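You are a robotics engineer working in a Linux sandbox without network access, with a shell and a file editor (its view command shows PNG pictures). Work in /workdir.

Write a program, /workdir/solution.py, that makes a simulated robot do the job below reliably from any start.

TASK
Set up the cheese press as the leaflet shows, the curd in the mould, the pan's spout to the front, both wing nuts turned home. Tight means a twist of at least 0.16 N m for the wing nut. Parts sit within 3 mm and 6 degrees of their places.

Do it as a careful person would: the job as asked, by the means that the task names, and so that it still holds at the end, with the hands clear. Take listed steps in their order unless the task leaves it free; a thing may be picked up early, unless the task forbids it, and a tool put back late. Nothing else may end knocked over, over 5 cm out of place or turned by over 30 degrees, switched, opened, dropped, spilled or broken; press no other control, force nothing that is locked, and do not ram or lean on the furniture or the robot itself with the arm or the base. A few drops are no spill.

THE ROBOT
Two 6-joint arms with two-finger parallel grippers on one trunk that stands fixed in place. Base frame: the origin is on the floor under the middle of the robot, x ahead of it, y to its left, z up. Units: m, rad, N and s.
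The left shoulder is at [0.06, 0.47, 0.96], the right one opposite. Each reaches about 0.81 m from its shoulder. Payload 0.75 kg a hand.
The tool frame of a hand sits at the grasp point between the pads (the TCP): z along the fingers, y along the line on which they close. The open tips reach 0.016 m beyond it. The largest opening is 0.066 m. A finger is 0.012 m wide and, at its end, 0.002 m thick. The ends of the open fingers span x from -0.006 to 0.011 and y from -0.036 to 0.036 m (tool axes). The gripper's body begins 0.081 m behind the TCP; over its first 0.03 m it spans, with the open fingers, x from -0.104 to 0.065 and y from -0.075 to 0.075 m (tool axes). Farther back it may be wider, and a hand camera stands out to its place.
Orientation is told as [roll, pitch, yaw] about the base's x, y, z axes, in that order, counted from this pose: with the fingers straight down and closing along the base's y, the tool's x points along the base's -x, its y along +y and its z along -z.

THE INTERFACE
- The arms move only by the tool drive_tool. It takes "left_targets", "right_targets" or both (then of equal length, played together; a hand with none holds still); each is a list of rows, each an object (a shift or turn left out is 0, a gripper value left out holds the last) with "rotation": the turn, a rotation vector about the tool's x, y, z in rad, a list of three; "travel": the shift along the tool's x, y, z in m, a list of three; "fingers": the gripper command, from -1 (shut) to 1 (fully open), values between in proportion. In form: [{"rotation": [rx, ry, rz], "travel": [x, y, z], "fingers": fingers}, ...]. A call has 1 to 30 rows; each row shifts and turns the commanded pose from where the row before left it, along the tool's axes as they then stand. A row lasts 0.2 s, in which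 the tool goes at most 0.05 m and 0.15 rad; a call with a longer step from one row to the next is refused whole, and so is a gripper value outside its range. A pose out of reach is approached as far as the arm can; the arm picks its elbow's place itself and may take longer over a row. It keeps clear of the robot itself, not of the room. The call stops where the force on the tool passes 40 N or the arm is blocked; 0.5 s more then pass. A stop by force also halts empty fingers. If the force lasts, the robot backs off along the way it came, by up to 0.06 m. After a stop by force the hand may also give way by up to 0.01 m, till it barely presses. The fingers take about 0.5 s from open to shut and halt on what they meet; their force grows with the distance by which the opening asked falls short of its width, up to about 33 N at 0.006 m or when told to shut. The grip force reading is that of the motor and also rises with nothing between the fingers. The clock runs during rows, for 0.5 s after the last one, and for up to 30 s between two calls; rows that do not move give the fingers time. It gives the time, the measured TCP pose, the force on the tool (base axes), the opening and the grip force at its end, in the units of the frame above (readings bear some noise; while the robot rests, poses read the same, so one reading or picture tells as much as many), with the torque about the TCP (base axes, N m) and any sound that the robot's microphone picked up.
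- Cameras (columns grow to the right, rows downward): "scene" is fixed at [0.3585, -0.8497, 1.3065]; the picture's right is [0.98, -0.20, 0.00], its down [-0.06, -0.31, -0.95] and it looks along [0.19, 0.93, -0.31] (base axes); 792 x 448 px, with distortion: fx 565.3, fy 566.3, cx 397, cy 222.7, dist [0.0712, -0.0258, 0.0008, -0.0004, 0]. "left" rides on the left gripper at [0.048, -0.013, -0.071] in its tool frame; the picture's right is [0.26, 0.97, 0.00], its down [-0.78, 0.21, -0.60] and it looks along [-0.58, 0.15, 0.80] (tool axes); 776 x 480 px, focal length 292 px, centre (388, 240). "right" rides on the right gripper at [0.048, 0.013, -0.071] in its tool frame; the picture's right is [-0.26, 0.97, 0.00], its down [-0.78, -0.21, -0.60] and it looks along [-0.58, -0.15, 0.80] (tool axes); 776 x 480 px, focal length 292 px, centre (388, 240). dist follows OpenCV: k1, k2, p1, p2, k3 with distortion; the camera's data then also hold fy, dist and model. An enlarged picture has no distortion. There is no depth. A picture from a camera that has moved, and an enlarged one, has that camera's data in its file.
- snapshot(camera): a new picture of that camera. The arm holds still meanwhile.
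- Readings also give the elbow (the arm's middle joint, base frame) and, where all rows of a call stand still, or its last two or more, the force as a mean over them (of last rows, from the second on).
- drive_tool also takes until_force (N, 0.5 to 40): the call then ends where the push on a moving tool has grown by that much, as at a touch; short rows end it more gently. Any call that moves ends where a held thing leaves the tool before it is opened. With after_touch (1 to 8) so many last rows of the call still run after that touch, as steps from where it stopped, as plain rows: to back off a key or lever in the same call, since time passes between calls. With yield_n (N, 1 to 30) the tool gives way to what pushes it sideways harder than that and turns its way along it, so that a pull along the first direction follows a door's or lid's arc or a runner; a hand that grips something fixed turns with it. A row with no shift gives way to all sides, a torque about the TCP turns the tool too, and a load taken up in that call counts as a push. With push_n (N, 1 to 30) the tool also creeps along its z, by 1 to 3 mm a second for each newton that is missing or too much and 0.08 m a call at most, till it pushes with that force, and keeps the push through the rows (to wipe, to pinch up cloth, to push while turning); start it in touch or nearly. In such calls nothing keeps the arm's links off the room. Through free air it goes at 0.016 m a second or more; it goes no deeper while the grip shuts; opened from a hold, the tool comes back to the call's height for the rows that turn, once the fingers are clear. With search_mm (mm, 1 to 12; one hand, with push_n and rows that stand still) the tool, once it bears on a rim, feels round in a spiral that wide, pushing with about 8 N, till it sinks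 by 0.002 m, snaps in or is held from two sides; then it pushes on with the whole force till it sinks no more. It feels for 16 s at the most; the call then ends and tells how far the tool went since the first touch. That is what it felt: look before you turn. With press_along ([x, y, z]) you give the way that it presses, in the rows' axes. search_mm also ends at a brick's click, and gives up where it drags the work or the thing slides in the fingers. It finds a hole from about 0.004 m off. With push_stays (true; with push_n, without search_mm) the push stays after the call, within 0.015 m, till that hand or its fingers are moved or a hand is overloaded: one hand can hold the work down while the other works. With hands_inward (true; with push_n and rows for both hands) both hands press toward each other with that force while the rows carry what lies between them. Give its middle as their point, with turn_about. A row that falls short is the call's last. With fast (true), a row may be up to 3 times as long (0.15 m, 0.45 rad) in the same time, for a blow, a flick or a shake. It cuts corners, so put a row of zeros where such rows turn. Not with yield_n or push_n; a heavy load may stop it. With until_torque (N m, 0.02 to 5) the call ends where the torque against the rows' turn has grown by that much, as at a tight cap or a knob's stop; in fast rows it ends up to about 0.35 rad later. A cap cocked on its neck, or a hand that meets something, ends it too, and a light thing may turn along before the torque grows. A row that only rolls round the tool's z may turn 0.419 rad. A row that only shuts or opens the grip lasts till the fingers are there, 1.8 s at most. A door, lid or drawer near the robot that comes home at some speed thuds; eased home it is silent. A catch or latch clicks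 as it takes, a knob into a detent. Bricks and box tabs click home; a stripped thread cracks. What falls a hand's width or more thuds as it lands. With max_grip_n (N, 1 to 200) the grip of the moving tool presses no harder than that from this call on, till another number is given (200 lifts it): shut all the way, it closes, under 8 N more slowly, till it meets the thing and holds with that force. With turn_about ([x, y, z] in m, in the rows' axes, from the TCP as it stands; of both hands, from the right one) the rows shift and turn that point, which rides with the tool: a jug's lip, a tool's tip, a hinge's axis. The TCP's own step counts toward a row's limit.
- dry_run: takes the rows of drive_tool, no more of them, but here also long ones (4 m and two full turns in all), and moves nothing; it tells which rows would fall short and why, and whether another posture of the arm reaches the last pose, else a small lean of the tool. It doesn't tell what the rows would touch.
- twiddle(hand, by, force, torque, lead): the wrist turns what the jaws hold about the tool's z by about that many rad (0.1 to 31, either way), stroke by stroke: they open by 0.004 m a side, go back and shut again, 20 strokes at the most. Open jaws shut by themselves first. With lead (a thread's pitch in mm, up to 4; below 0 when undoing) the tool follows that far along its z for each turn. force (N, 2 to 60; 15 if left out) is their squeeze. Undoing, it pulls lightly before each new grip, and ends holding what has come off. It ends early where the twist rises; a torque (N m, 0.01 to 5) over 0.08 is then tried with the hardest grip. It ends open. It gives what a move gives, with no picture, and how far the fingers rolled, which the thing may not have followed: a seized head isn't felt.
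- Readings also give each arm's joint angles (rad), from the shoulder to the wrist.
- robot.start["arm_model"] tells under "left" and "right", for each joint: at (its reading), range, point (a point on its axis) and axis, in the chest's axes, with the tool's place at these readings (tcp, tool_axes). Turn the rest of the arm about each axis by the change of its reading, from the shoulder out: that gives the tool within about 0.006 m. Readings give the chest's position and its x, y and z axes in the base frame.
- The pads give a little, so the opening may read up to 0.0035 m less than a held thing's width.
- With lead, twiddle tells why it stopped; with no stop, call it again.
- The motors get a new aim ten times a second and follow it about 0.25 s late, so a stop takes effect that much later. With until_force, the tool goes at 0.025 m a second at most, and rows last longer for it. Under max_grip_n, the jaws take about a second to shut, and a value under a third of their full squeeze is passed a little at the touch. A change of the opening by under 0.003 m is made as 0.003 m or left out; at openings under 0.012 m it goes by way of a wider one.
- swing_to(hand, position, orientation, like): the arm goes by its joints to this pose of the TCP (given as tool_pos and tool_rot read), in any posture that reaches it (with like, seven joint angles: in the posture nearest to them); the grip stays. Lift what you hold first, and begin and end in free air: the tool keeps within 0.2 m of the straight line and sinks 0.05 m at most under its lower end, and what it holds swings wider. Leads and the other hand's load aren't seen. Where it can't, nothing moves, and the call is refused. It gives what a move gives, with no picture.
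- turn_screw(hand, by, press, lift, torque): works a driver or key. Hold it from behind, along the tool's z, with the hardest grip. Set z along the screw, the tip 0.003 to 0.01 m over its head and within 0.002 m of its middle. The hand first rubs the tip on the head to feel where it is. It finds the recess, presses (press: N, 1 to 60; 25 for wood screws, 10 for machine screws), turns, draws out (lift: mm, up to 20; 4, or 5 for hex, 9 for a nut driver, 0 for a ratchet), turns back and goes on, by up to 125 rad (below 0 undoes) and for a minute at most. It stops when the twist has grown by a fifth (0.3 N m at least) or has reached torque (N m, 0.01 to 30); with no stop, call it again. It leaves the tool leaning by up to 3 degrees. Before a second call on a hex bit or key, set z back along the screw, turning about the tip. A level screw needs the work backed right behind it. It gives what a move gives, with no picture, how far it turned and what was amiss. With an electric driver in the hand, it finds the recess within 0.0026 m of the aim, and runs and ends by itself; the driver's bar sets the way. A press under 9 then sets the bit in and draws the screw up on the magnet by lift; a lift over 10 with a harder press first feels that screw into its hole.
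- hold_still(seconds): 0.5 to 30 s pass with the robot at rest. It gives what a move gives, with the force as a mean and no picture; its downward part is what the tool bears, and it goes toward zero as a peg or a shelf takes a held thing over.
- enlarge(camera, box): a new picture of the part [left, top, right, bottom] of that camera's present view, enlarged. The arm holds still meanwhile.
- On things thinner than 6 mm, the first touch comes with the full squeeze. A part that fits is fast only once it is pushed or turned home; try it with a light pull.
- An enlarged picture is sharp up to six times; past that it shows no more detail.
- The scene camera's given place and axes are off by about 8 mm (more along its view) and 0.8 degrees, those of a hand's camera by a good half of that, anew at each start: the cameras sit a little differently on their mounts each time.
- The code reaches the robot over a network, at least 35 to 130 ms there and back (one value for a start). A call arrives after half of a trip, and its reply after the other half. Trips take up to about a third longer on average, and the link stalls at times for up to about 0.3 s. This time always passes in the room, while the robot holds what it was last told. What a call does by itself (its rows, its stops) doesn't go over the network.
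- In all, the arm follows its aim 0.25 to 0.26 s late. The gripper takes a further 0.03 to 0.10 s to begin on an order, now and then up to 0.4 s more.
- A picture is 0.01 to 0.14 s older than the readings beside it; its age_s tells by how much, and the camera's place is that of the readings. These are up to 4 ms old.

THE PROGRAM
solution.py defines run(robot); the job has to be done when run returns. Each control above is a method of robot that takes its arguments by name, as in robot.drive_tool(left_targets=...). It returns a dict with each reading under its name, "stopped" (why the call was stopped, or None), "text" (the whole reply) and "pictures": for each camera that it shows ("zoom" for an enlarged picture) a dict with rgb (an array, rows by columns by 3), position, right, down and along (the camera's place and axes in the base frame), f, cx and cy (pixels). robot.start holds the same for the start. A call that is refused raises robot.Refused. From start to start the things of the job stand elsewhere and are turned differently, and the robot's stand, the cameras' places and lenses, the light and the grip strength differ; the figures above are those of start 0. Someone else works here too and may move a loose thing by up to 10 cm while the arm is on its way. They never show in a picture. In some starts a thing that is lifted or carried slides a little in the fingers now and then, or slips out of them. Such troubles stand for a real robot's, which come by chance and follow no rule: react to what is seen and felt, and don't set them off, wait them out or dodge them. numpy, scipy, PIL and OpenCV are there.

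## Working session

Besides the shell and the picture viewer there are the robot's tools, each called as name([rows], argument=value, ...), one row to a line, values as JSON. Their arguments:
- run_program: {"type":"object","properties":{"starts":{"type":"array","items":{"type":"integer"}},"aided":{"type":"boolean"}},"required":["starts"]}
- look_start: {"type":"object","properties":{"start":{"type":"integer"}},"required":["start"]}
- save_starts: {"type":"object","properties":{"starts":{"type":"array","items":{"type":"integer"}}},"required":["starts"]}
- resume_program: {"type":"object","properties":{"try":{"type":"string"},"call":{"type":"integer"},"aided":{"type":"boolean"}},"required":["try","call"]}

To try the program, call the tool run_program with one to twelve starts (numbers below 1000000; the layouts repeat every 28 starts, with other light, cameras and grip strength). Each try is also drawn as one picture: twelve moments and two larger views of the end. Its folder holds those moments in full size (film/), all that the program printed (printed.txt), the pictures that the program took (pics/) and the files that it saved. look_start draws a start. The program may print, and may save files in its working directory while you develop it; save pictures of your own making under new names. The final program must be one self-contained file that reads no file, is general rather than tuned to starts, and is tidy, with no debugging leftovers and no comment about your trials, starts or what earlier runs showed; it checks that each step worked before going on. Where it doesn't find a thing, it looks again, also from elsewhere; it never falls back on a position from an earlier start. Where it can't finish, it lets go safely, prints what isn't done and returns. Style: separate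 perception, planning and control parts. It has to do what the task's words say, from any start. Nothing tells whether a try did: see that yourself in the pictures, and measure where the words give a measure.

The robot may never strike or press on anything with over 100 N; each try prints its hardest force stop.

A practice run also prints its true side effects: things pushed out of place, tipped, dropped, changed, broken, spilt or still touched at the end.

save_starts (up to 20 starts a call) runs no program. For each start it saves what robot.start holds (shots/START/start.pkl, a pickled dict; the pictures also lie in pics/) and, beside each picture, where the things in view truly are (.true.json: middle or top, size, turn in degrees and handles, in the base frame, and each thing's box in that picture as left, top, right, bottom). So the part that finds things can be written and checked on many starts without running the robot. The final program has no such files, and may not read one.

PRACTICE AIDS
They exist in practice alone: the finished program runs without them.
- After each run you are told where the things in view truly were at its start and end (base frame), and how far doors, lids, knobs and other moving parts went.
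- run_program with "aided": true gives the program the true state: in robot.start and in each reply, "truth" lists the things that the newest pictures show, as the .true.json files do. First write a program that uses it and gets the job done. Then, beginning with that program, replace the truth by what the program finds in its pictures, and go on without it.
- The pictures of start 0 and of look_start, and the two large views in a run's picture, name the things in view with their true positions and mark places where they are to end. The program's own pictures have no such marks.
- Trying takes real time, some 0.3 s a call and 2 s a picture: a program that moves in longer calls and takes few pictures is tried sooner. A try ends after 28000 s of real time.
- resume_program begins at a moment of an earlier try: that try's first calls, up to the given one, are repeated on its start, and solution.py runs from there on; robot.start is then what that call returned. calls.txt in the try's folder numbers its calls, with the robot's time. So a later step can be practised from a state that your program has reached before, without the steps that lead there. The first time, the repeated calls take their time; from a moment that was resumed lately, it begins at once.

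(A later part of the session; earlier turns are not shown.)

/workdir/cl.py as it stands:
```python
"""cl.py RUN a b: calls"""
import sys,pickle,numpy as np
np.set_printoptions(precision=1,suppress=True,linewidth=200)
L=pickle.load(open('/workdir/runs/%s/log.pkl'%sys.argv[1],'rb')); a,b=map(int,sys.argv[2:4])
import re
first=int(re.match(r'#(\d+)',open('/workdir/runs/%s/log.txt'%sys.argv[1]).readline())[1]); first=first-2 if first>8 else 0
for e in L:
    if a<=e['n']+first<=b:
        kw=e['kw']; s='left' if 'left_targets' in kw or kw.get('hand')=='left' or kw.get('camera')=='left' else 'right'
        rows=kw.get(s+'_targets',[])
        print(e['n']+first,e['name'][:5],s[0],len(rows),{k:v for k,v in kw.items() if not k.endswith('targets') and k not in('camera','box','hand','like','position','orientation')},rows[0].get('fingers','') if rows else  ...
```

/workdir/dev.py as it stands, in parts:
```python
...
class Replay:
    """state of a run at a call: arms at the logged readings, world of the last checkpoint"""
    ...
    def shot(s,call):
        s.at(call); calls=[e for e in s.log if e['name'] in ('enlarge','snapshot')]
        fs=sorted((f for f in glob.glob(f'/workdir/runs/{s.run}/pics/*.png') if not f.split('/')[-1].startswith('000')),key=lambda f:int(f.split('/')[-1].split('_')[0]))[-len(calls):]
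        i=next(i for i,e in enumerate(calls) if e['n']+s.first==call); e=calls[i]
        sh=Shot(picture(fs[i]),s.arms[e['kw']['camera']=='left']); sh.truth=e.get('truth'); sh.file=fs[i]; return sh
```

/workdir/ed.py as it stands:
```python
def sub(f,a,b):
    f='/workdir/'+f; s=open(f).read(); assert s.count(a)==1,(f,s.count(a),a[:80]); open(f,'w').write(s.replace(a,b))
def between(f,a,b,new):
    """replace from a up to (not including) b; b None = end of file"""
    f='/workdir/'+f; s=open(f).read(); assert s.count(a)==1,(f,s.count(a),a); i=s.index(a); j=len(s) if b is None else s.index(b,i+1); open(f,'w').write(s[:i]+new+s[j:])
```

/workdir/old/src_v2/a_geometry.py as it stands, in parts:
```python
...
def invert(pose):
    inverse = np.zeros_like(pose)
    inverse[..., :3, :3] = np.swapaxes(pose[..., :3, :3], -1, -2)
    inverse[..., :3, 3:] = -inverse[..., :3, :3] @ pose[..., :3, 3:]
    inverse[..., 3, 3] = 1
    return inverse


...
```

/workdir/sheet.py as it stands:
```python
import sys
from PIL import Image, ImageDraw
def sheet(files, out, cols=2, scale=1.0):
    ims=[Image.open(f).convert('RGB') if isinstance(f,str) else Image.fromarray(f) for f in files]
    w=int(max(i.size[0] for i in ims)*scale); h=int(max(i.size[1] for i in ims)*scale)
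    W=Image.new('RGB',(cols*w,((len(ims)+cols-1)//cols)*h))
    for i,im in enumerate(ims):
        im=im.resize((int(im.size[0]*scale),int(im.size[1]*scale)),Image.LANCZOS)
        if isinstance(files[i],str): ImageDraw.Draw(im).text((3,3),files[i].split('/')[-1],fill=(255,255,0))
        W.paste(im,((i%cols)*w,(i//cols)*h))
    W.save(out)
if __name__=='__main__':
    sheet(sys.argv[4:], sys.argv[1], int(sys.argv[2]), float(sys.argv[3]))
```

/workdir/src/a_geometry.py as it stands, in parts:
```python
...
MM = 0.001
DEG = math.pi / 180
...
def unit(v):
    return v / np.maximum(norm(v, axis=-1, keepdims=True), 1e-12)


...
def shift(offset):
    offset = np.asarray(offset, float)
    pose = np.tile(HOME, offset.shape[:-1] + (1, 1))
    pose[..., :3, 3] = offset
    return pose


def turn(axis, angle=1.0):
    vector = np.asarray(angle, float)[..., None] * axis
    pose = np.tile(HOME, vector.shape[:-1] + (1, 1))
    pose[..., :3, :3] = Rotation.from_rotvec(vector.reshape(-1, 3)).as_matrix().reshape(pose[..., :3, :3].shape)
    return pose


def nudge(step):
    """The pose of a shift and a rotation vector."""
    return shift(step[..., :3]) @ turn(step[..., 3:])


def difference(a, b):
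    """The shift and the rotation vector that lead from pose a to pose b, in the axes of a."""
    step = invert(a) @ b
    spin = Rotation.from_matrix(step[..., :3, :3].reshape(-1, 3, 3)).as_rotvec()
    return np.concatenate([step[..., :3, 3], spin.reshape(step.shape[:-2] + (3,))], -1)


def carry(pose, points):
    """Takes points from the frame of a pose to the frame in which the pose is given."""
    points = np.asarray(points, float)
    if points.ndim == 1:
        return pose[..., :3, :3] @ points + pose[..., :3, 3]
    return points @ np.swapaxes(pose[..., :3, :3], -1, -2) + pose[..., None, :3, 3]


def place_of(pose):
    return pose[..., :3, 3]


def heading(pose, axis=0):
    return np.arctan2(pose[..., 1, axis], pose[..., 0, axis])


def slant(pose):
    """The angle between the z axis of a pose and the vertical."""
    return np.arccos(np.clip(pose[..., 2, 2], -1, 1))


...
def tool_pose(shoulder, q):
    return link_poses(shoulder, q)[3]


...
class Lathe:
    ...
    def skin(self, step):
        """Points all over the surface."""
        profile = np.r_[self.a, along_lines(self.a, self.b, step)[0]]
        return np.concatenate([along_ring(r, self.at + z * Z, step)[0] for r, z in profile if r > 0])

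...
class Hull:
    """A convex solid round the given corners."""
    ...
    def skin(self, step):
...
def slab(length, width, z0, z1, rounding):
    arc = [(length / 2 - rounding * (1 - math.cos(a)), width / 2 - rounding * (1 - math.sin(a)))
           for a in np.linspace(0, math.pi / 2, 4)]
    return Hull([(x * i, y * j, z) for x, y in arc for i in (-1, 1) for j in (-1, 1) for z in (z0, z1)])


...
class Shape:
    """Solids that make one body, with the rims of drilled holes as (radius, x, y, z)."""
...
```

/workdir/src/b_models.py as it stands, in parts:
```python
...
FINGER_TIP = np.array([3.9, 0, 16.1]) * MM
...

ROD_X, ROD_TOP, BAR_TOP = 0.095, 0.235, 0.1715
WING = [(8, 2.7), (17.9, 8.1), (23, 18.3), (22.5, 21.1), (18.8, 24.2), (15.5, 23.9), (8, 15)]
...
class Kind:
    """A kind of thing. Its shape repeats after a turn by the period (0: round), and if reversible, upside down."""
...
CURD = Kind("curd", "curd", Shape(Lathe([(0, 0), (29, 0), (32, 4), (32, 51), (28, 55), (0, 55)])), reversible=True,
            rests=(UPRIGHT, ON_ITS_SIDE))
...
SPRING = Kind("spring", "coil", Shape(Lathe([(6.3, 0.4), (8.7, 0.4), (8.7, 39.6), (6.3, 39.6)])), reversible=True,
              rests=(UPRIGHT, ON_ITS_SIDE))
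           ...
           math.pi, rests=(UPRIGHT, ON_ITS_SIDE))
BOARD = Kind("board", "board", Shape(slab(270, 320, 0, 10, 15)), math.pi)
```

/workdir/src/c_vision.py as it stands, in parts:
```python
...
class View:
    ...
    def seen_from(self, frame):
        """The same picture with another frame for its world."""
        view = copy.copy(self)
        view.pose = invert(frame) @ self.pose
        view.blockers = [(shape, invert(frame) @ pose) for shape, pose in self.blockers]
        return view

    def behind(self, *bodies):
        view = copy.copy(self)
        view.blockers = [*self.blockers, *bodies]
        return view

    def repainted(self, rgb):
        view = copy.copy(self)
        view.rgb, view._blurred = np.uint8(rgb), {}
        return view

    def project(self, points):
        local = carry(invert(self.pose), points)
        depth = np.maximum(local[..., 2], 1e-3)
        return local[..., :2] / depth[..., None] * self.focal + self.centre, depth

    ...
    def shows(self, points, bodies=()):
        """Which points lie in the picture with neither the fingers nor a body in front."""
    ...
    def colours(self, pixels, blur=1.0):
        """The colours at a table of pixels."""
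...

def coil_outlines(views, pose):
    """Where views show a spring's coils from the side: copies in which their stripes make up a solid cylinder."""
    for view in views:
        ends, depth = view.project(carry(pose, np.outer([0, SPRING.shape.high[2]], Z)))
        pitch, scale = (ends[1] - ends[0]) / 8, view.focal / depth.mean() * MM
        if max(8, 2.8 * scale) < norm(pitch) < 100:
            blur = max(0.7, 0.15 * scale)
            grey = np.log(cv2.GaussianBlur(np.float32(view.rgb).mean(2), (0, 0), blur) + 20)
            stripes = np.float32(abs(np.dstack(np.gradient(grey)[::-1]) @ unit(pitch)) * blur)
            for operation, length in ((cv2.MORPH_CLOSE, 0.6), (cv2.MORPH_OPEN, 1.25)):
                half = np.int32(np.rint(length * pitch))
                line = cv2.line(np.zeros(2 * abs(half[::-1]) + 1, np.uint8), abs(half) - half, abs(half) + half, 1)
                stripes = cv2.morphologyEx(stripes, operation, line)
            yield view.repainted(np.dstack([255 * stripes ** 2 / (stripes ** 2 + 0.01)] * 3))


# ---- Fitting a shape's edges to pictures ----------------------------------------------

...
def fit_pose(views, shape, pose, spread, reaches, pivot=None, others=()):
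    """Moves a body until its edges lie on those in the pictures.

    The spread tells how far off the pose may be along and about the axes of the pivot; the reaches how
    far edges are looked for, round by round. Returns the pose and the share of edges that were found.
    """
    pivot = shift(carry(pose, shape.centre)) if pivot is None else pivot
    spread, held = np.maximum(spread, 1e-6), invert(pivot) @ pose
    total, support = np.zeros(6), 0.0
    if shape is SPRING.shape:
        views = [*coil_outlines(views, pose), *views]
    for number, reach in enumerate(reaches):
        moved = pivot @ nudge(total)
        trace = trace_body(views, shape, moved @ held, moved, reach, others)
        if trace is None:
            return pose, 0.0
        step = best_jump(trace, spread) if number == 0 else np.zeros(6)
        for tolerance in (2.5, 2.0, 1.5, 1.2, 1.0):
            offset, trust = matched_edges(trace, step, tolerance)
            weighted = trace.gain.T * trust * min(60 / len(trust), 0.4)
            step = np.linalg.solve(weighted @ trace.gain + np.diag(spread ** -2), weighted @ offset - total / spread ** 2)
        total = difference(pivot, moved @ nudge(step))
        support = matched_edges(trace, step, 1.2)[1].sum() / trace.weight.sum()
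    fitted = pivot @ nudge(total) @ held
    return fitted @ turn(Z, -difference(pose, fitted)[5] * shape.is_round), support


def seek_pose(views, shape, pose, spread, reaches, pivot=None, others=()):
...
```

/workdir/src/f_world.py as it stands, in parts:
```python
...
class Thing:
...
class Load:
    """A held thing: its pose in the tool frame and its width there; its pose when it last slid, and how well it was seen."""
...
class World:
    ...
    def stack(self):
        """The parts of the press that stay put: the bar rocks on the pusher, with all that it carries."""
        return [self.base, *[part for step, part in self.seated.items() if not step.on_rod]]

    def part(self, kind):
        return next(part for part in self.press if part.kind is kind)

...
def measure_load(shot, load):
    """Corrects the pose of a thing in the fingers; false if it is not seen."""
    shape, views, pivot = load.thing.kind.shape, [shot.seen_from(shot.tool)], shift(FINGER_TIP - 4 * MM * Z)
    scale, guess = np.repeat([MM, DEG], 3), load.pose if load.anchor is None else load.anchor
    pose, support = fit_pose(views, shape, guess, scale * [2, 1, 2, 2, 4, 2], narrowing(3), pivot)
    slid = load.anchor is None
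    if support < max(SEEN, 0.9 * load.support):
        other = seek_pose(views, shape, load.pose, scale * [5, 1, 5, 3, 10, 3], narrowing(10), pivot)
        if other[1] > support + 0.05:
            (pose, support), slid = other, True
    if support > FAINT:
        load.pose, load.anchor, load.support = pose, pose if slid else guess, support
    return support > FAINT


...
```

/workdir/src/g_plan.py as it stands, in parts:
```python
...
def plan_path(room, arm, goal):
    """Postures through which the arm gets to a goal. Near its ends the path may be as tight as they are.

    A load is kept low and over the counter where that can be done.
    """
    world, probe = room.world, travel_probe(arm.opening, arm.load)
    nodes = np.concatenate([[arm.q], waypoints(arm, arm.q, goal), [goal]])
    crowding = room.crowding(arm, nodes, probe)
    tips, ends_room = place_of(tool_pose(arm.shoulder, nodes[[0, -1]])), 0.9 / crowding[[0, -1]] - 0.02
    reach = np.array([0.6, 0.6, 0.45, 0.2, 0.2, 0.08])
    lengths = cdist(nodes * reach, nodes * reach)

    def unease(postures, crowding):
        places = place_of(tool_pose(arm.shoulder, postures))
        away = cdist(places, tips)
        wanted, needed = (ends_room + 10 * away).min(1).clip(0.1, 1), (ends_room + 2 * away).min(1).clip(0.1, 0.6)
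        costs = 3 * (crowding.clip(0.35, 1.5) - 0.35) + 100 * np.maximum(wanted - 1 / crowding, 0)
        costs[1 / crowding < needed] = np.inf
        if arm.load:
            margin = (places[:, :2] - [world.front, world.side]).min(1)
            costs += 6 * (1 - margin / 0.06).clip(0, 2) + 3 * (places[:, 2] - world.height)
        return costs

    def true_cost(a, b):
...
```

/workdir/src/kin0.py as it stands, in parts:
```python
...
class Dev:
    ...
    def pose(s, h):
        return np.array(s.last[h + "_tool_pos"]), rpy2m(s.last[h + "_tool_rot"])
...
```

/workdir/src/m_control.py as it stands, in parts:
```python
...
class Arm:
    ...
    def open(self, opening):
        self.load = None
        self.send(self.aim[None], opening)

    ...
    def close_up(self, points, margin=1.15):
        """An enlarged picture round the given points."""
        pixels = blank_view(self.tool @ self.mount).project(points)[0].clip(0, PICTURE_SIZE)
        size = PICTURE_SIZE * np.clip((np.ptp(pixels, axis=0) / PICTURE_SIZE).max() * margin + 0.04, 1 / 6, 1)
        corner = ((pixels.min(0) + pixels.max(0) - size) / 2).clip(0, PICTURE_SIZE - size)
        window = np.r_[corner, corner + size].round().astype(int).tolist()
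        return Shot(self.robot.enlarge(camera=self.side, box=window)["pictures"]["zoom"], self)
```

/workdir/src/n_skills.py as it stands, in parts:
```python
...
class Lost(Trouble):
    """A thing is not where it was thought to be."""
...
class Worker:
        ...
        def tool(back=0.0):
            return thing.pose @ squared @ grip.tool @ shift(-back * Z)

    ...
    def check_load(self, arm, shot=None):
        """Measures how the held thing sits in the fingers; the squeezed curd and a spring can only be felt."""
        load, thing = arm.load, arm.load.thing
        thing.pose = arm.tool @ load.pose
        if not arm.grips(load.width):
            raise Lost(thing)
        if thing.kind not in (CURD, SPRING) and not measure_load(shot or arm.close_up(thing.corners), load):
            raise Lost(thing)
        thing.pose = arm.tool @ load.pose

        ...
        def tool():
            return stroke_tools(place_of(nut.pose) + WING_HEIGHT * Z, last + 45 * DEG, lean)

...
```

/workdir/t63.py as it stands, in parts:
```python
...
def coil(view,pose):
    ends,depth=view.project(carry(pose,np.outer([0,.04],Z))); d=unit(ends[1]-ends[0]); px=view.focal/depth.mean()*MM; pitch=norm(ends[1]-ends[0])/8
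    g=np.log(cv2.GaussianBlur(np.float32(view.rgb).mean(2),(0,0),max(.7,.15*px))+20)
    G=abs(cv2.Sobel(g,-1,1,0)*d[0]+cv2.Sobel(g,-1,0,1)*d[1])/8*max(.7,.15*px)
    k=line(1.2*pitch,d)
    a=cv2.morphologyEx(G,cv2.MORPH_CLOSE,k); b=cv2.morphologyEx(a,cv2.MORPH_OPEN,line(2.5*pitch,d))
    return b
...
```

```bash
cd /workdir; python3 - <<'E'
from ed import sub, between
between('src/c_vision.py','def coil_outlines','# ---- Fitting a shape','''def coil_pitch(view, pose):
    """The step from coil to coil of a spring in a picture, and the pixels to a millimetre there."""
    ends, depth = view.project(carry(pose, np.outer([0, SPRING.shape.high[2]], Z)))
    return (ends[1] - ends[0]) / 8, view.focal / depth.mean() * MM


def shows_coils(view, pose):
    pitch, scale = coil_pitch(view, pose)
    return max(8, 2.8 * scale) < norm(pitch) < 100


def coil_outline(view, pose):
    """A copy of a view in which the stripes of a spring's coils make up a solid cylinder."""
    pitch, scale = coil_pitch(view, pose)
    blur = max(0.7, 0.15 * scale)
    grey = np.log(cv2.GaussianBlur(np.float32(view.rgb).mean(2), (0, 0), blur) + 20)
    stripes = np.float32(abs(np.dstack(np.gradient(grey)[::-1]) @ unit(pitch)) * blur)
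    for operation, length in ((cv2.MORPH_CLOSE, 0.6), (cv2.MORPH_OPEN, 1.25)):
        half = np.int32(np.rint(length * pitch))
        line = cv2.line(np.zeros(2 * abs(half[::-1]) + 1, np.uint8), abs(half) - half, abs(half) + half, 1)
        stripes = cv2.morphologyEx(stripes, operation, line)
    return view.repainted(np.dstack([255 * stripes ** 2 / (stripes ** 2 + 0.01)] * 3))


def coil_rhythm(view, pose):
    """The share of the shading along a spring's near side that repeats from coil to coil."""
    eye = carry(invert(pose), view.eye)
    z, bearing = np.meshgrid(np.arange(6, 33, 0.25) * MM, np.arange(-50, 51, 10) * DEG + math.atan2(eye[1], eye[0]))
    radius = SPRING.shape.high[0]
    points = carry(pose, np.stack([radius * np.cos(bearing), radius * np.sin(bearing), z], -1))
    shown = view.shows(points.reshape(-1, 3)).reshape(*z.shape, 1)
    shades = np.log(view.colours(view.project(points)[0]) + 20)
    shades = (shades - shades.mean(1, keepdims=True)) * shown
    waves = np.exp(2j * math.pi * np.outer([1, 2], z[0]) / COIL_PITCH)
    return (2 * abs(waves @ shades) ** 2 / shown.sum(1, keepdims=True).clip(30)).sum() / (shades ** 2 + 0.05 ** 2).sum()


''')
sub('src/c_vision.py','''    if shape is SPRING.shape:
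        views = [*coil_outlines(views, pose), *views]
''','''    coiled = [view for view in views if shape is SPRING.shape and shows_coils(view, pose)]
    views = [*[coil_outline(view, pose) for view in coiled], *views]
''')
sub('src/c_vision.py','''    fitted = pivot @ nudge(total) @ held
''','''    fitted = pivot @ nudge(total) @ held
    if coiled:
        support = 0.7 * support + np.mean([coil_rhythm(view, fitted) for view in coiled])
''')
sub('src/b_models.py','ROD_X, ROD_TOP, BAR_TOP = 0.095, 0.235, 0.1715','ROD_X, ROD_TOP, BAR_TOP, COIL_PITCH = 0.095, 0.235, 0.1715, 0.00535')
sub('src/b_models.py','''BOARD = Kind("board", "board", Shape(slab(270, 320, 0, 10, 15)), math.pi)''','''BOARD = Kind("board", "board", Shape(slab(270, 320, 0, 10, 15)), math.pi)


def squeezed_curd(jaws, opening):
    """The curd's shape between jaws that close along a direction."""
    points = CURD.shape.skin(8 * MM)
    return Shape(Hull((points - np.outer(points @ jaws, jaws) * (1 - opening / 2 / CURD.shape.high[0])) / MM))''')
sub('src/f_world.py','''    shape, views, pivot = load.thing.kind.shape, [shot.seen_from(shot.tool)], shift(FINGER_TIP - 4 * MM * Z)
''','''    shape = squeezed_curd(load.pose[1, :3], shot.arm.opening) if load.thing.kind is CURD else load.thing.kind.shape
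    views, pivot = [shot.seen_from(shot.tool)], shift(FINGER_TIP - 4 * MM * Z)
''')
sub('src/n_skills.py','the squeezed curd and a spring can only be felt','a spring can only be felt')
sub('src/n_skills.py','''        if thing.kind not in (CURD, SPRING) and not measure_load(shot or arm.close_up(thing.corners), load):
            raise Lost(thing)
''','''        around = [part.body for part in self.world.stack if part is not thing]
        if thing.kind is not SPRING and not measure_load((shot or arm.close_up(thing.corners)).behind(*around), load):
            raise Lost(thing)
''')
sub('src/g_plan.py','''    A load is kept low and over the counter where that can be done.
''','''    Where that can be done, a load is kept low and over the counter, and the lightly held curd upright.
''')
sub('src/g_plan.py','''        places = place_of(tool_pose(arm.shoulder, postures))
        away = cdist(places, tips)''','''        tools = tool_pose(arm.shoulder, postures)
        places = place_of(tools)
        away = cdist(places, tips)''')
sub('src/g_plan.py','''            costs += 6 * (1 - margin / 0.06).clip(0, 2) + 3 * (places[:, 2] - world.height)
''','''            costs += 6 * (1 - margin / 0.06).clip(0, 2) + 3 * (places[:, 2] - world.height)
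            costs += (arm.load.thing.kind is CURD) * 40 * np.sin(slant(tools @ arm.load.pose)) ** 2
''')
E
cat > t75.py <<'E'
from dev import *
for run,c0,calls in (('032_start2',167,(170,172,176,184)),('032_start0',123,(126,128,137)),('032_start9',167,(170,172,177))):
    r=Replay(run,c0); arm=r.arms[1]
    T=shift([*carry(arm.tool,FINGER_TIP-5*MM*Z)[:2],r.world.height+0.01])@turn(Z,heading(arm.tool,1)-math.pi/2)
    load=Load(Thing(CURD,T),invert(arm.tool)@T,.06); held=load.pose
    for c in calls:
        sh=r.shot(c); t0=time.time(); ok=measure_load(sh.behind(*[p.body for p in r.world.stack]),load); t=[t for t in sh.truth if 'curd' in t['name']]
        print(run,c,'sup %.2f'%load.support,'tilt %.0f'%(slant(sh.tool@load.pose)/DEG),'true',t and t[0].get('tilt'),(difference(held,load.pose)[:3]*1e3),'%.1fs'%(time.time()-t0))
print(len(squeezed_curd(Y,.057).solids[0].planes))
E
python3 t75.py; python3 lg.py 032_start4 0 2000 | cut -c1-150 | head -90
```

```text
032_start2 170 sup 0.48 tilt 21 true 24 [-15.35   1.19   0.82] 0.4s
032_start2 172 sup 0.47 tilt 23 true 25 [-16.16   1.13   0.51] 0.0s
032_start2 176 sup 0.52 tilt 20 true 22 [-14.66   0.91   0.04] 0.0s
032_start2 184 sup 0.53 tilt 9 true 10 [-5.33 -0.55 -1.27] 0.1s
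032_start0 126 sup 0.53 tilt 2 true 1 [ 1.28  0.4  -1.75] 0.0s
032_start0 128 sup 0.49 tilt 2 true 1 [ 1.26  0.44 -1.82] 0.0s
032_start0 137 sup 0.57 tilt 2 true 1 [ 1.21  0.45 -1.75] 0.0s
032_start9 170 sup 0.49 tilt 1 true 0 [ 0.09  0.02 -2.07] 0.0s
032_start9 172 sup 0.58 tilt 11 true 13 [-9.18  0.01 -3.05] 0.1s
032_start9 177 sup 0.58 tilt 11 true 12 [-9.17 -0.05 -3.04] 0.0s
214
#4 t6 r7 find_front 
#6 t9 r14 lettering -> 1.56 0s
#6 t9 r14 place_base 
#6 t9 r20 plan_workplace -> [419 -121 916] y174 6s
#6 t9 r24 drag <right rod 95 [-100 0]>
#16 t32 r59 drag <right rod 95 [-59 10]>
#25 t44 r82 drag <right rod 95 [-15 13]>
#33 t53 r99 fit step0:pan
#33 t53 r101 take pan[508 328 935] t0 <left lean 39 az 37 at [522 330 926] c0.0>
  f10 l pan .50 3.0 -0.2 0.4 | 1 -1 -2
#44 t73 r134 put_down <left lean 39 az 43 at [521 326 926] c0.0>
  f12 t pan .50 -0.9 -3.0 -0.6 | -0 0 0
#52 t83 r152 take pan[507 319 935] t0 <left lean 9 az 29 at [520 323 926] c0.0>
#60 t94 r170 put_down <left lean 9 az -81 at [493 278 926] c0.1>
#69 t107 r193 take pan[495 291 935] t0 <left lean 50 az -96 at [493 277 926] c0.1>
#77 t116 r208 run left pan off [65.6 398.3 8.2]
#96 t135 r246 HOVER [-0.2 -0.5] TRUE (-1 16) z42 t0 y5
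#100 t141 r257 check_seat left pan off [0 0 0]
  f32 o pan .20 -0.5 1.1 -1.8 | 1 4 0
  f33 o pan .13 -0.1 -2.5 1.7 | -1 -0 0
#101 t141 r259 align step0:pan
#105 t150 r277 slide pan[427 -105 953] t0 [11 32 0] y-5
#121 t174 r319 fit step1:grid
#121 t174 r323 take grid[582 154 943] t0 <left lean 40 az -3 at [582 154 926] c1.8>
  f42 l grid .42 3.2 1.0 -0.8 | -1 3 2
  f43 l grid .74 8.6 0.3 -5.6 | -1 -0 3
#131 t194 r351 run left grid off [146.2 275.2 3.7]
#145 t210 r393 HOVER [-0.1 -0.2] TRUE (0 -1) z48 t0 y-13
#152 t217 r410 HOVER [0.5 -0.3] TRUE (0 -1) z43 t3 y-13
#158 t224 r425 check_seat left grid off [0 0 0]
#159 t224 r426 align step1:grid
#162 t234 r445 slide grid[426 -121 964] t0 [-16 -103 -0] y13
  f60 t grid .28 -0.1 -3.3 0.8 | -8 1 -0
#165 t245 r461 !! slide Lost the grid was lost from sight
#165 t245 r461 find_again grid[426 -121 964] t0
#174 t269 r498 look_round 
#209 t327 r604 !! find_again Trouble the grid is nowhere to be seen
#209 t327 r604 find_again grid[426 -121 964] t0
#216 t348 r640 look_round 
#251 t406 r739 !! find_again Trouble the grid is nowhere to be seen
#251 t406 r739 find_again grid[426 -121 964] t0
#258 t429 r772 look_round 
#293 t486 r871 !! find_again Trouble the grid is nowhere to be seen
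#293 t486 r871 find_again grid[426 -121 964] t0
#300 t507 r902 look_round 
#335 t563 r998 !! find_again Trouble the grid is nowhere to be seen
#335 t563 r998 Traceback (most recent call last):
#335 t563 r998 end
```

```bash
cd /workdir; python3 lg.py 032_start4 121 166 -a | cut -c1-170 | grep -v settle; python3 sheet.py o.png 3 0.75 runs/032_start4/fit0{40,41,42,43,59,60}.jpg
```

```text
  f38 s press .56 -0.2 0.0 -0.0 | -0 -0 0
  f39 t pan .65 -0.1 0.3 -0.0 | -0 -0 0
#121 t174 r319 fit step1:grid
#121 t174 r323 plan_transfer -> [<left lean 40 az -3 at [582 154 926] c1.8> <left lean 40 az -48 at [427 -121 952] c2.3 FINAL>] 4s
#121 t174 r323 take grid[582 154 943] t0 <left lean 40 az -3 at [582 154 926] c1.8>
  f40 t grid .71 -0.1 -0.7 -0.9 | 0 0 -1
  f41 t grid .66 0.3 0.1 0.1 | -0 0 0
#129 t192 r346 shut -> 1.7 F [7.9 -6 0.2]
  f42 l grid .42 3.2 1.0 -0.8 | -1 3 2
  f43 l grid .74 8.6 0.3 -5.6 | -1 -0 3
#131 t194 r351 plan_transfer -> [<left lean 39 az -46 at [427 -121 952] c2.0 FINAL>] 0s
#131 t194 r351 run left grid off [146.2 275.2 3.7]
  f44 l grid .61 0.2 -0.1 0.2 | -0 0 0
  f45 l grid .61 0.2 -0.1 0.2 | -0 0 0
  f46 l grid .60 0.3 -0.1 0.3 | -0 0 0
  f47 s press .51 0.1 -1.5 1.0 | -0 0 -0
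  f48 l grid .64 0.2 -0.1 0.4 | -0 0 0
  f49 t pan .53 -0.4 -0.1 0.0 | -0 0 0
  f50 l grid .64 0.3 -0.1 0.5 | -0 0 0
  f51 t pan .53 -0.2 -0.1 -0.0 | -0 0 -0
#145 t210 r393 HOVER [-0.1 -0.2] TRUE (0 -1) z48 t0 y-13
  f52 l grid .61 -1.0 0.4 -1.7 | 2 0 -2
  f53 l grid .61 0.2 -0.1 0.3 | -0 -0 0
  f54 t pan .53 -0.1 -0.0 -0.0 | 0 0 -0
#152 t217 r410 HOVER [0.5 -0.3] TRUE (0 -1) z43 t3 y-13
  f55 l grid .62 0.1 -0.1 0.1 | -0 -0 0
  f56 l grid .62 0.2 -0.1 0.3 | -0 -0 0
#158 t224 r425 check_seat left grid off [0 0 0]
  f57 o grid .68 -0.3 0.2 0.4 | -0 0 0
#159 t224 r426 align step1:grid
  f58 s press .56 0.0 1.1 -1.2 | -0 -0 0
  f59 t grid .64 -0.2 0.0 -0.0 | -0 -0 -0
#162 t234 r445 slide grid[426 -121 964] t0 [-16 -103 -0] y13
#162 t234 r446 plan_transfer -> [<left lean 60 az -107 at [426 -121 947] c0.7> <left lean 60 az -94 at [427 -121 947] c0.3 FINAL>] 0s
  f60 t grid .28 -0.1 -3.3 0.8 | -8 1 -0
#165 t245 r461 !! slide Lost the grid was lost from sight
#165 t245 r461 find_again grid[426 -121 964] t0
```

View /workdir/o.png

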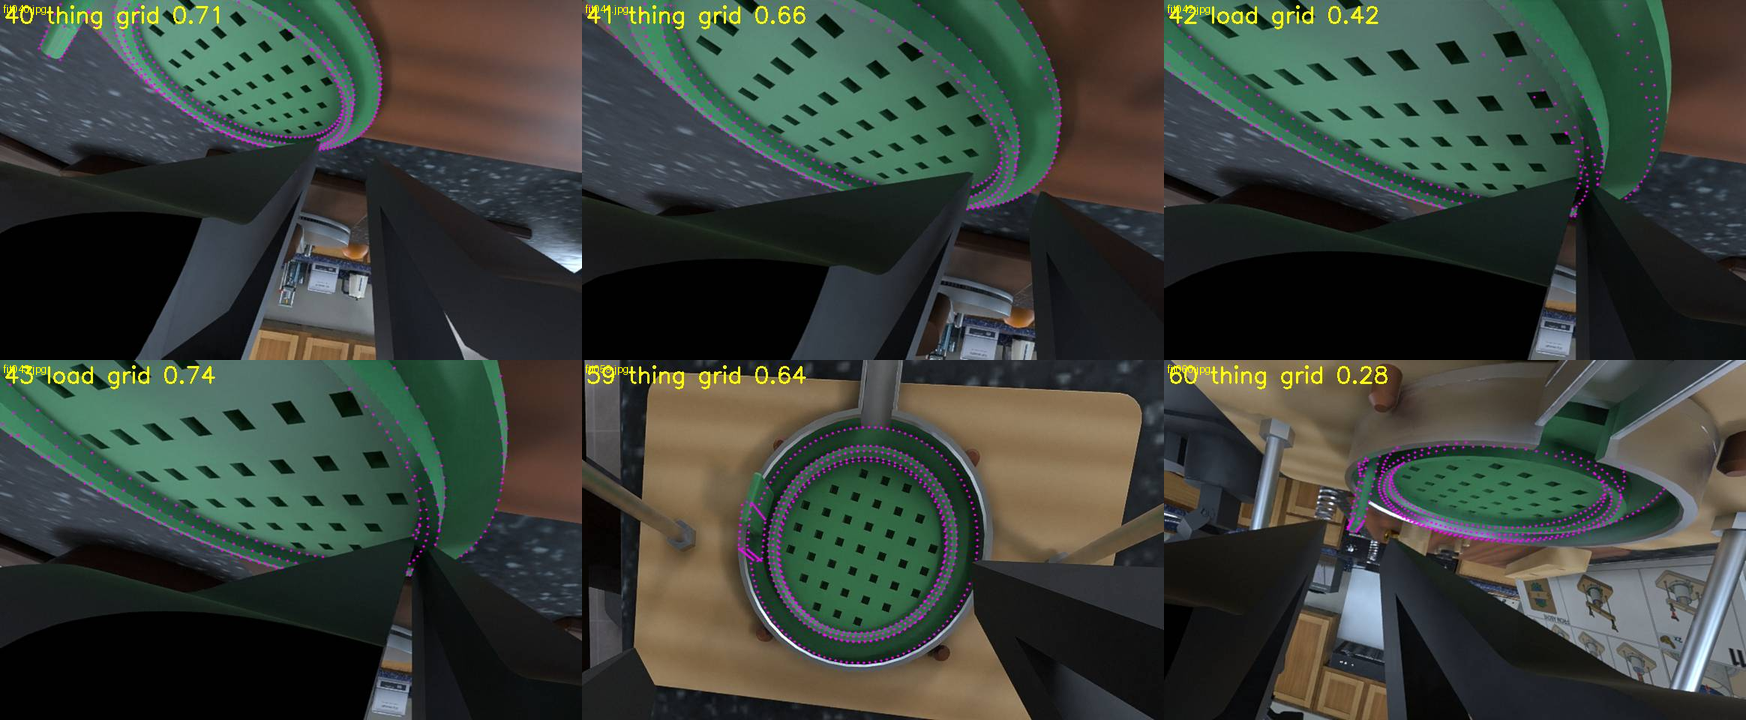

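```bash
cd /workdir; python3 lg.py 032_start11 0 400 -a | awk '/fit step1/{f=1} f{print; n++} n>34{exit}' 2>/dev/null| cut -c1-170 | grep -v settle; grep -n "left the tool" runs/032_start*/log.txt | grep -v stroke | cut -c1-170
```

```text
#159 t234 r424 fit step1:grid
#159 t234 r426 plan_transfer -> [<left lean 33 az 5 at [662 313 925] c1.1> <left lean 40 az -103 at [479 101 951] c1.2 FINAL>] 3s
#159 t234 r426 take grid[668 331 942] t7 <left lean 33 az 5 at [662 313 925] c1.1>
  f44 t grid .76 -0.2 -0.0 -1.2 | 0 0 -0
  f45 t grid .76 0.3 -0.0 -0.3 | -0 -0 -0
#169 t253 r456 shut -> 0.0 F [10.4 -5.3 3.7]
#171 t256 r461 !! take Lost the grid was lost from sight
#171 t256 r461 find_again grid[669 331 940] t7
#178 t269 r488 fit step1:grid
#178 t269 r490 plan_transfer -> [<left lean 33 az 6 at [665 316 925] c0.7> <left lean 40 az -103 at [479 101 951] c1.2 FINAL>] 2s
#178 t269 r490 take grid[672 334 942] t7 <left lean 33 az 6 at [665 316 925] c0.7>
  f46 t grid .76 -0.6 0.3 -1.2 | 0 0 0
  f47 t grid .76 -0.0 -0.2 -0.0 | -0 0 -0
#186 t287 r515 shut -> 0.0 F [2.3 -0.9 4.9]
#188 t290 r520 !! take Lost the grid was lost from sight
#188 t290 r520 find_again grid[671 334 940] t7
#195 t302 r543 fit step1:grid
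#195 t302 r546 plan_transfer -> [<left lean 33 az 6 at [667 320 925] c0.6> <left lean 40 az -103 at [479 101 951] c1.2 FINAL>] 3s
#195 t302 r546 take grid[673 337 942] t7 <left lean 33 az 6 at [667 320 925] c0.6>
  f48 t grid .76 -0.3 0.3 -1.5 | 0 -0 0
  f49 t grid .78 -0.3 -0.4 -0.1 | -0 0 -0
#202 t318 r568 shut -> 0.0 F [-14.1 6.1 0.3]
#204 t321 r573 !! take Lost the grid was lost from sight
#204 t321 r573 find_again grid[673 337 940] t7
#211 t334 r603 fit step1:grid
#211 t334 r605 plan_transfer -> [<left lean 34 az 7 at [670 318 925] c0.6> <left lean 40 az -103 at [479 101 951] c1.2 FINAL>] 3s
#211 t334 r605 take grid[675 336 942] t7 <left lean 34 az 7 at [670 318 925] c0.6>
  f50 t grid .77 -0.6 -0.0 -1.8 | 0 0 0
  f51 t grid .76 0.1 -0.2 -0.1 | -0 0 -0
#218 t351 r629 shut -> 0.0 F [-11 4.3 0.8]
#220 t354 r632 !! take Lost the grid was lost from sight
runs/032_start1/log.txt:18:#17 t36 r65     !! put_down Stopped the left arm was stopped: stopped in row 5 (left hand): the held thing left the tool; the commanded pose is
runs/032_start1/log.txt:19:#17 t36 r65    !! set_aside Stopped the left arm was stopped: stopped in row 5 (left hand): the held thing left the tool; the commanded pose is
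runs/032_start1/log.txt:20:#17 t36 r65   !! place_base Stopped the left arm was stopped: stopped in row 5 (left hand): the held thing left the tool; the commanded pose is
runs/032_start1/log.txt:110:#143 t274 r491    !! put_down Stopped the left arm was stopped: stopped in row 5 (left hand): the held thing left the tool; the commanded pose
runs/032_start1/log.txt:111:#143 t274 r491   !! fit Stopped the left arm was stopped: stopped in row 5 (left hand): the held thing left the tool; the commanded pose is no
runs/032_start2/log.txt:76:#98 t159 r294    !! take Stopped the left arm was stopped: stopped in row 4 (left hand): the held thing left the tool; the commanded pose is no
runs/032_start2/log.txt:77:#98 t159 r294   !! fit Stopped the left arm was stopped: stopped in row 4 (left hand): the held thing left the tool; the commanded pose is now 
runs/032_start3/log.txt:73:#107 t197 r331    !! take Stopped the left arm was stopped: stopped in row 5 (left hand): the held thing left the tool; the commanded pose is n
runs/032_start3/log.txt:74:#107 t197 r331   !! fit Stopped the left arm was stopped: stopped in row 5 (left hand): the held thing left the tool; the commanded pose is now
runs/032_start3/log.txt:144:#192 t335 r612    !! take Stopped the left arm was stopped: stopped in row 5 (left hand): the held thing left the tool; the commanded pose is 
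runs/032_start3/log.txt:145:#192 t335 r612   !! fit Stopped the left arm was stopped: stopped in row 5 (left hand): the held thing left the tool; the commanded pose is no
runs/032_start5/log.txt:58:#68 t108 r195    !! take Stopped the left arm was stopped: stopped in row 3 (left hand): the held thing left the tool; the commanded pose is no
runs/032_start5/log.txt:59:#68 t108 r195   !! fit Stopped the left arm was stopped: stopped in row 3 (left hand): the held thing left the tool; the commanded pose is now 
runs/032_start8/log.txt:120:#145 t230 r428    !! take Stopped the left arm was stopped: stopped in row 5 (left hand): the held thing left the tool; the commanded pose is 
runs/032_start8/log.txt:121:#145 t230 r428   !! fit Stopped the left arm was stopped: stopped in row 5 (left hand): the held thing left the tool; the commanded pose is no
```

```bash
cd /workdir; for x in "1 17" "1 143" "2 98" "3 107" "3 192" "5 68" "8 145"; do set -- $x; python3 lg.py 032_start$1 $(($2-14)) $2 -a 2>/dev/null | grep -E "take |shut|put_down <| l " | grep -v '!!' | tail -4 | cut -c1-110 | tr '\n' ';'; echo; done;  python3 sheet.py o.png 3 0.75 runs/032_start11/fit04{4,5,7}.jpg; python3 cl.py 032_start11 163 171 | cut -c1-150
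```

```text
#6 t12 r31 take pusher[295 -54 932] t89 <left lean 42 az -79 at [301 -85 932] c0.0>;#14 t30 r54 shut -> 34.2 F [5.5 -9 -0.4];  f4 l pusher .85 -0.5 -0.1 -0.6 | 0 0 0;#16 t32 r60 put_down <left lean -50 az 64 at [464 377 924] c0.2 FINAL>;
#140 t268 r475 shut -> 1.5 F [-8.9 3 -0.1];  f39 l grid .22 0.3 -0.1 -0.6 | -3 -1 -1;  f40 l grid .63 -0.2 -0.3 6.3 | -9 -0 2;#142 t270 r483 put_down <left lean 13 az -28 at [523 107 914] c0.8>;
#88 t143 r273 take grid[505 354 944] t0 <left lean 0 az -97 at [505 354 927] c0.1>;#97 t158 r291 shut -> 1.5 F [11.5 -3.3 0.6];
#96 t173 r297 take grid[534 176 943] t0 <left lean 29 az 34 at [515 176 926] c2.8>;#106 t195 r328 shut -> 1.6 F [-8 8.2 2.1];
  f57 l mould .73 -0.0 0.0 0.0 | -0 -0 0;  f59 l mould .73 -0.0 0.0 0.0 | -0 -0 0;#184 t321 r591 take curd[376 329 953] t0 <left lean 39 az 0 at [376 329 926] c0.0>;#191 t333 r608 shut -> 60.8 F [3.6 -2.5 4.1];
  f16 l pan .62 0.1 -0.1 0.2 | 0 -0 0;#60 t94 r177 take grid[550 354 942] t0 <left lean 0 az -28 at [550 354 925] c0.3>;#67 t107 r193 shut -> 0.7 F [-1.7 0.9 4.1];
  f47 l mould .64 0.3 -0.4 0.2 | 1 -0 -0;  f49 l mould .61 0.3 -0.1 0.0 | 0 -0 -0;#136 t212 r402 take curd[412 487 953] t0 <left lean 19 az 0 at [412 488 926] c0.0>;#144 t228 r425 shut -> 59.2 F [1.2 0.5 0 ];
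163 drive l 5 {}  t246.6 [650.  271.  958.5] w17.5 g 0.0 F [-13.3, 6.5, -2.7] M [0.03, 0.15, 0.07]  
164 enlar l 0 {}   
165 drive l 5 {}  t248.5 [660.4 270.7 945.8] w17.8 g 0.5 F [-12.7, 5.5, 0.9] M [0.01, 0.19, 0.14]  
166 drive l 2 {}  t249.5 [660.3 270.7 944.8] w17.3 g 0.0 F [6.3, -3.6, 6.6] M [0.06, 0.16, 0.09]  
167 drive l 2 {}  t250.6 [660.3 270.7 944.7] w17.5 g 0.0 F [7.1, -4.5, 3.1] M [-0.02, -0.14, -0.05]  
168 drive l 2 {}  t251.6 [660.4 270.9 944.9] w17.5 g 0.0 F [2.9, -1.8, 0.9] M [-0.13, -0.1, -0.07]  
169 drive l 1 {'max_grip_n': 200} -1.0 t252.7 [661.4 274.1 945.4] w0.0 g 16.4 F [10.4, -5.3, 3.7] M [0.07, 0.15, 0.05]  
170 drive l 1 {} -0.4545454545454546 t253.7 [661.3 274.  945.5] w18.1 g 0.1 F [11.2, -4.9, 2.7] M [-0.06, 0.08, 0.04]  
171 drive l 6 {}  t255.5 [637.3 272.6 981.1] w18.1 g 0.1 F [16.1, -6.9, -0.5] M [-0.2, -0.15, -0.14]  
```

View /workdir/o.png

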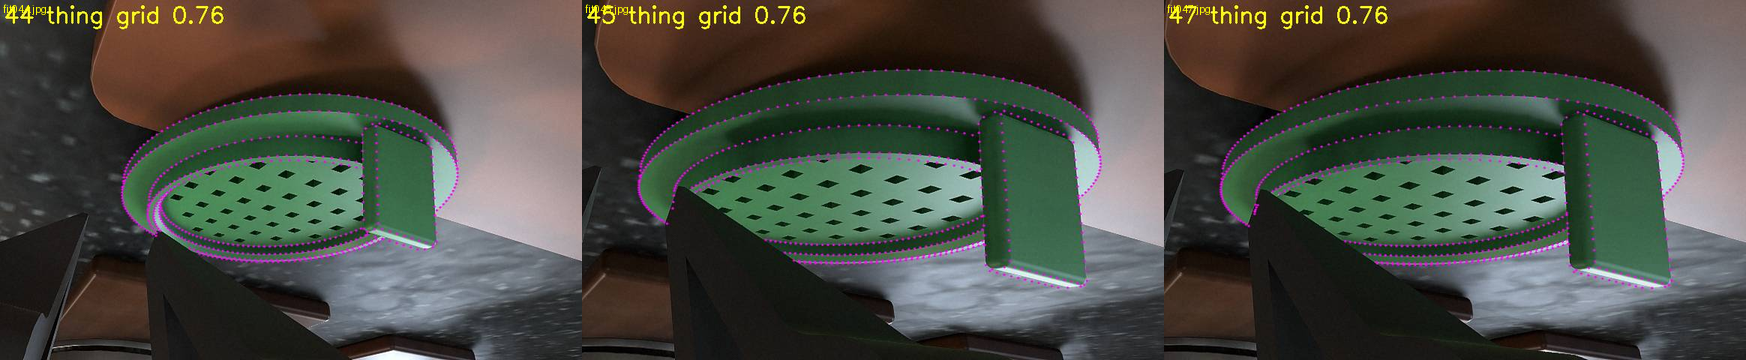

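```bash
cd /workdir; python3 cl.py 032_start3 190 193 | cut -c1-130;  python3 cl.py 032_start8 143 146 | cut -c1-130; python3 - <<'E'
import pickle
for s in range(12):
    L=pickle.load(open('/workdir/runs/032_start%d/log.pkl'%s,'rb'))
    for i,e in enumerate(L):
        if e['kw'].get('max_grip_n')==4 and e['n']<330:
            k='left' if 'left_targets' in e['kw'] else 'right'
            prev=[x for x in L[:i] if 'time_s' in x][-1]
            print(s,e['n'],'dt %.1f'%(e['time_s']-prev['time_s']),[(round(x[k+'_width']*1e3,1),x[k+'_finger_force']) for x in L[i:i+6] if k+'_width' in x][:4],(L[i+1].get('stopped') or '')[:50])
E
cat t51.py | head -40
```

```text
190 drive l 5 {}  t331.5 [373.3 328.6 983. ] w65.9 g 0.2 F [0.4, -0.7, 4.0] M [0.12, 0.14, 0.16]  
191 drive l 1 {'max_grip_n': 4} -1.0 t332.6 [373.7 328.9 982.5] w60.8 g 3.3 F [3.6, -2.5, 4.1] M [0.05, 0.08, 0.06]  
192 drive l 5 {}  t335.0 [ 374.   328.7 1014.2] w34.6 g 0.0 F [0.4, -0.6, 2.0] M [0.08, 0.11, 0.1] stopped in row 5 (left hand): t
193 drive l 1 {} 1.0 t336.0 [ 374.   328.7 1014.1] w65.9 g 0.1 F [-0.2, -0.3, 1.2] M [0.05, 0.12, 0.11]  
143 drive l 2 {}  t227.0 [402.6 492.5 979.5] w66.0 g 0.0 F [-1.6, -0.1, -0.4] M [-0.03, 0.02, -0.01]  
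144 drive l 1 {'max_grip_n': 4} -1.0 t228.0 [403.2 492.1 979.6] w59.2 g 6.3 F [1.2, 0.5, 0.0] M [0.03, 0.21, -0.02]  
145 drive l 5 {}  t229.9 [ 403.6  492.4 1011.3] w40.0 g 0.0 F [2.6, 0.3, 2.2] M [0.0, 0.2, -0.01] stopped in row 5 (left hand): th
146 drive l 1 {} 1.0 t230.9 [ 403.4  491.9 1011.3] w66.0 g 0.1 F [-0.2, -0.5, -1.1] M [0.12, -0.23, 0.0]  
0 123 dt 1.2 [(59.0, 5.9), (56.8, 2.9), (56.8, 2.4), (56.8, 3.1)] 
1 223 dt 1.0 [(61.5, 7.0), (58.2, 2.0), (57.3, 3.0), (57.3, 3.1)] 
2 167 dt 1.7 [(58.1, 7.4), (56.3, 3.1), (56.4, 3.2), (56.4, 3.2)] 
3 191 dt 1.1 [(60.8, 3.3), (34.6, 0.0), (65.9, 0.1), (65.9, 0.1)] stopped in row 5 (left hand): the held thing left 
3 245 dt 1.1 [(59.8, 9.0), (56.0, 3.4), (56.0, 3.0), (56.0, 3.6)] 
5 159 dt 1.2 [(58.8, 7.8), (57.0, 2.8), (57.0, 2.4), (57.0, 2.3)] 
6 180 dt 1.7 [(60.1, 3.9), (57.4, 2.2), (57.2, 2.7), (57.2, 2.4)] 
7 190 dt 1.1 [(59.8, 0.0), (54.4, 3.5), (54.2, 2.8), (54.2, 3.2)] 
8 144 dt 1.0 [(59.2, 6.3), (40.0, 0.0), (66.0, 0.1), (66.0, 0.0)] stopped in row 5 (left hand): the held thing left 
8 199 dt 1.8 [(56.3, 9.8), (52.5, 4.3), (52.5, 4.0), (52.5, 4.1)] 
9 167 dt 0.9 [(62.4, 1.7), (57.8, 2.2), (57.8, 2.4), (57.7, 2.3)] 
10 130 dt 1.0 [(60.5, 2.5), (56.0, 3.2), (56.0, 3.4), (56.0, 3.7)] 
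import os; os.environ['OMP_NUM_THREADS']='1'; os.environ['OPENBLAS_NUM_THREADS']='1'
exec(open('dev.py').read()); cv2.setNumThreads(1)
PARK=np.array([-0.2,-0.8,1.85,0,1.8,0])
def desc(v):
    T=v.spot.pose@v.grip.tool
    return '%s l%d%s c%.1f'%(v.arm.side[0],math.copysign(180-slant(T)/DEG,-T[2,0]),'' if v.spot.final or v is V[0] else '@(%d,%d)'%tuple(place_of(v.spot.pose)[:2]*100),v.cost)+(' AIR' if v.spot.giver else '')+(' d%d'%(v.spot.cost*15) if v.spot.final and v.spot.cost else '')
for s in map(int,sys.argv[1:]):
    W=load_world(s); rb=FakeRobot(s); arms=[Arm(rb,k) for k in ('right','left')]; t0=time.time()
    for a in arms: a.reading=PARK*a.mirror
    base=W.all(BASE)[0]
    tb=[t for t in all_truth(s) if t['name']=='press base'][0]; base.pose=shift(place_of(base.pose))@turn(Z,heading(base.pose)+(0 if abs(wrap(heading(base.pose)-tb['yaw']*DEG))<1.5 else math.pi))
    goal,c=plan_workplace(W,arms),0
    print('==',s,'base',place_of(base.pose)[:2],int(heading(base.pose)/DEG),'->',place_of(goal)[:2],int(heading(goal)/DEG),'cost %.1f'%c,'front %.2f'%W.front,'%.0fs'%(time.time()-t0),flush=True)
    sweep=swept_by_base(base.pose,goal)
    try:
      if misplacement(base.pose,goal)>.01:
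        for t in W.things:
            if t.kind not in (BASE,BOARD) and min(Placed(*b).distance(t.corners).min() for b in sweep)<0:
                t0=time.time(); G=stagings(W,t,sweep)
                for g in G: g.final=True
                V=plan_transfer(W,arms,t,G); t.pose=V[-1].spot.pose; print('  clear',t.kind.name,[desc(v) for v in V],'%.0fs'%(time.time()-t0))
        t0=time.time(); o=[]
        for i in range(10):
            if misplacement(base.pose,goal)<.01: break
            r=plan_pull(W,arms,goal)
            if not r: break
            base.pose=dragged(base.pose,r.rod,r.travel[None])[0,-1]; o.append('%s%d'%(r.arm.side[0],norm(r.travel)*1e3))
        print('  drags',o,'left %.0f'%(misplacement(base.pose,goal)*1e3),'%.0fs'%(time.time()-t0))
    except Trouble as e: print('  TROUBLE',e)
    done=[]
    for step in STEPS:
        if step.kind is not BAR:
            t=[t for t in W.all(step.kind) if t not in done][0]; t.pose=base.pose@step.seat; done.append(t); W.seated[step]=t; continue
        t0=time.time(); t=[t for t in W.all(step.kind) if t not in done][0]; seat=base.pose@step.seat
        try:
            V=plan_transfer(W,arms,t,step.goals(seat)); t1=time.time(); n=[]
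            for i,v in enumerate(V):
                a=v.arm; T=v.spot.pose@v.grip.tool
                for o in arms:
                    if o is not a and abs(o.q-PARK*o.mirror).max()>.03: plan_path(Room(W,arms),o,PARK*o.mirror); o.reading=PARK*o.mirror
```

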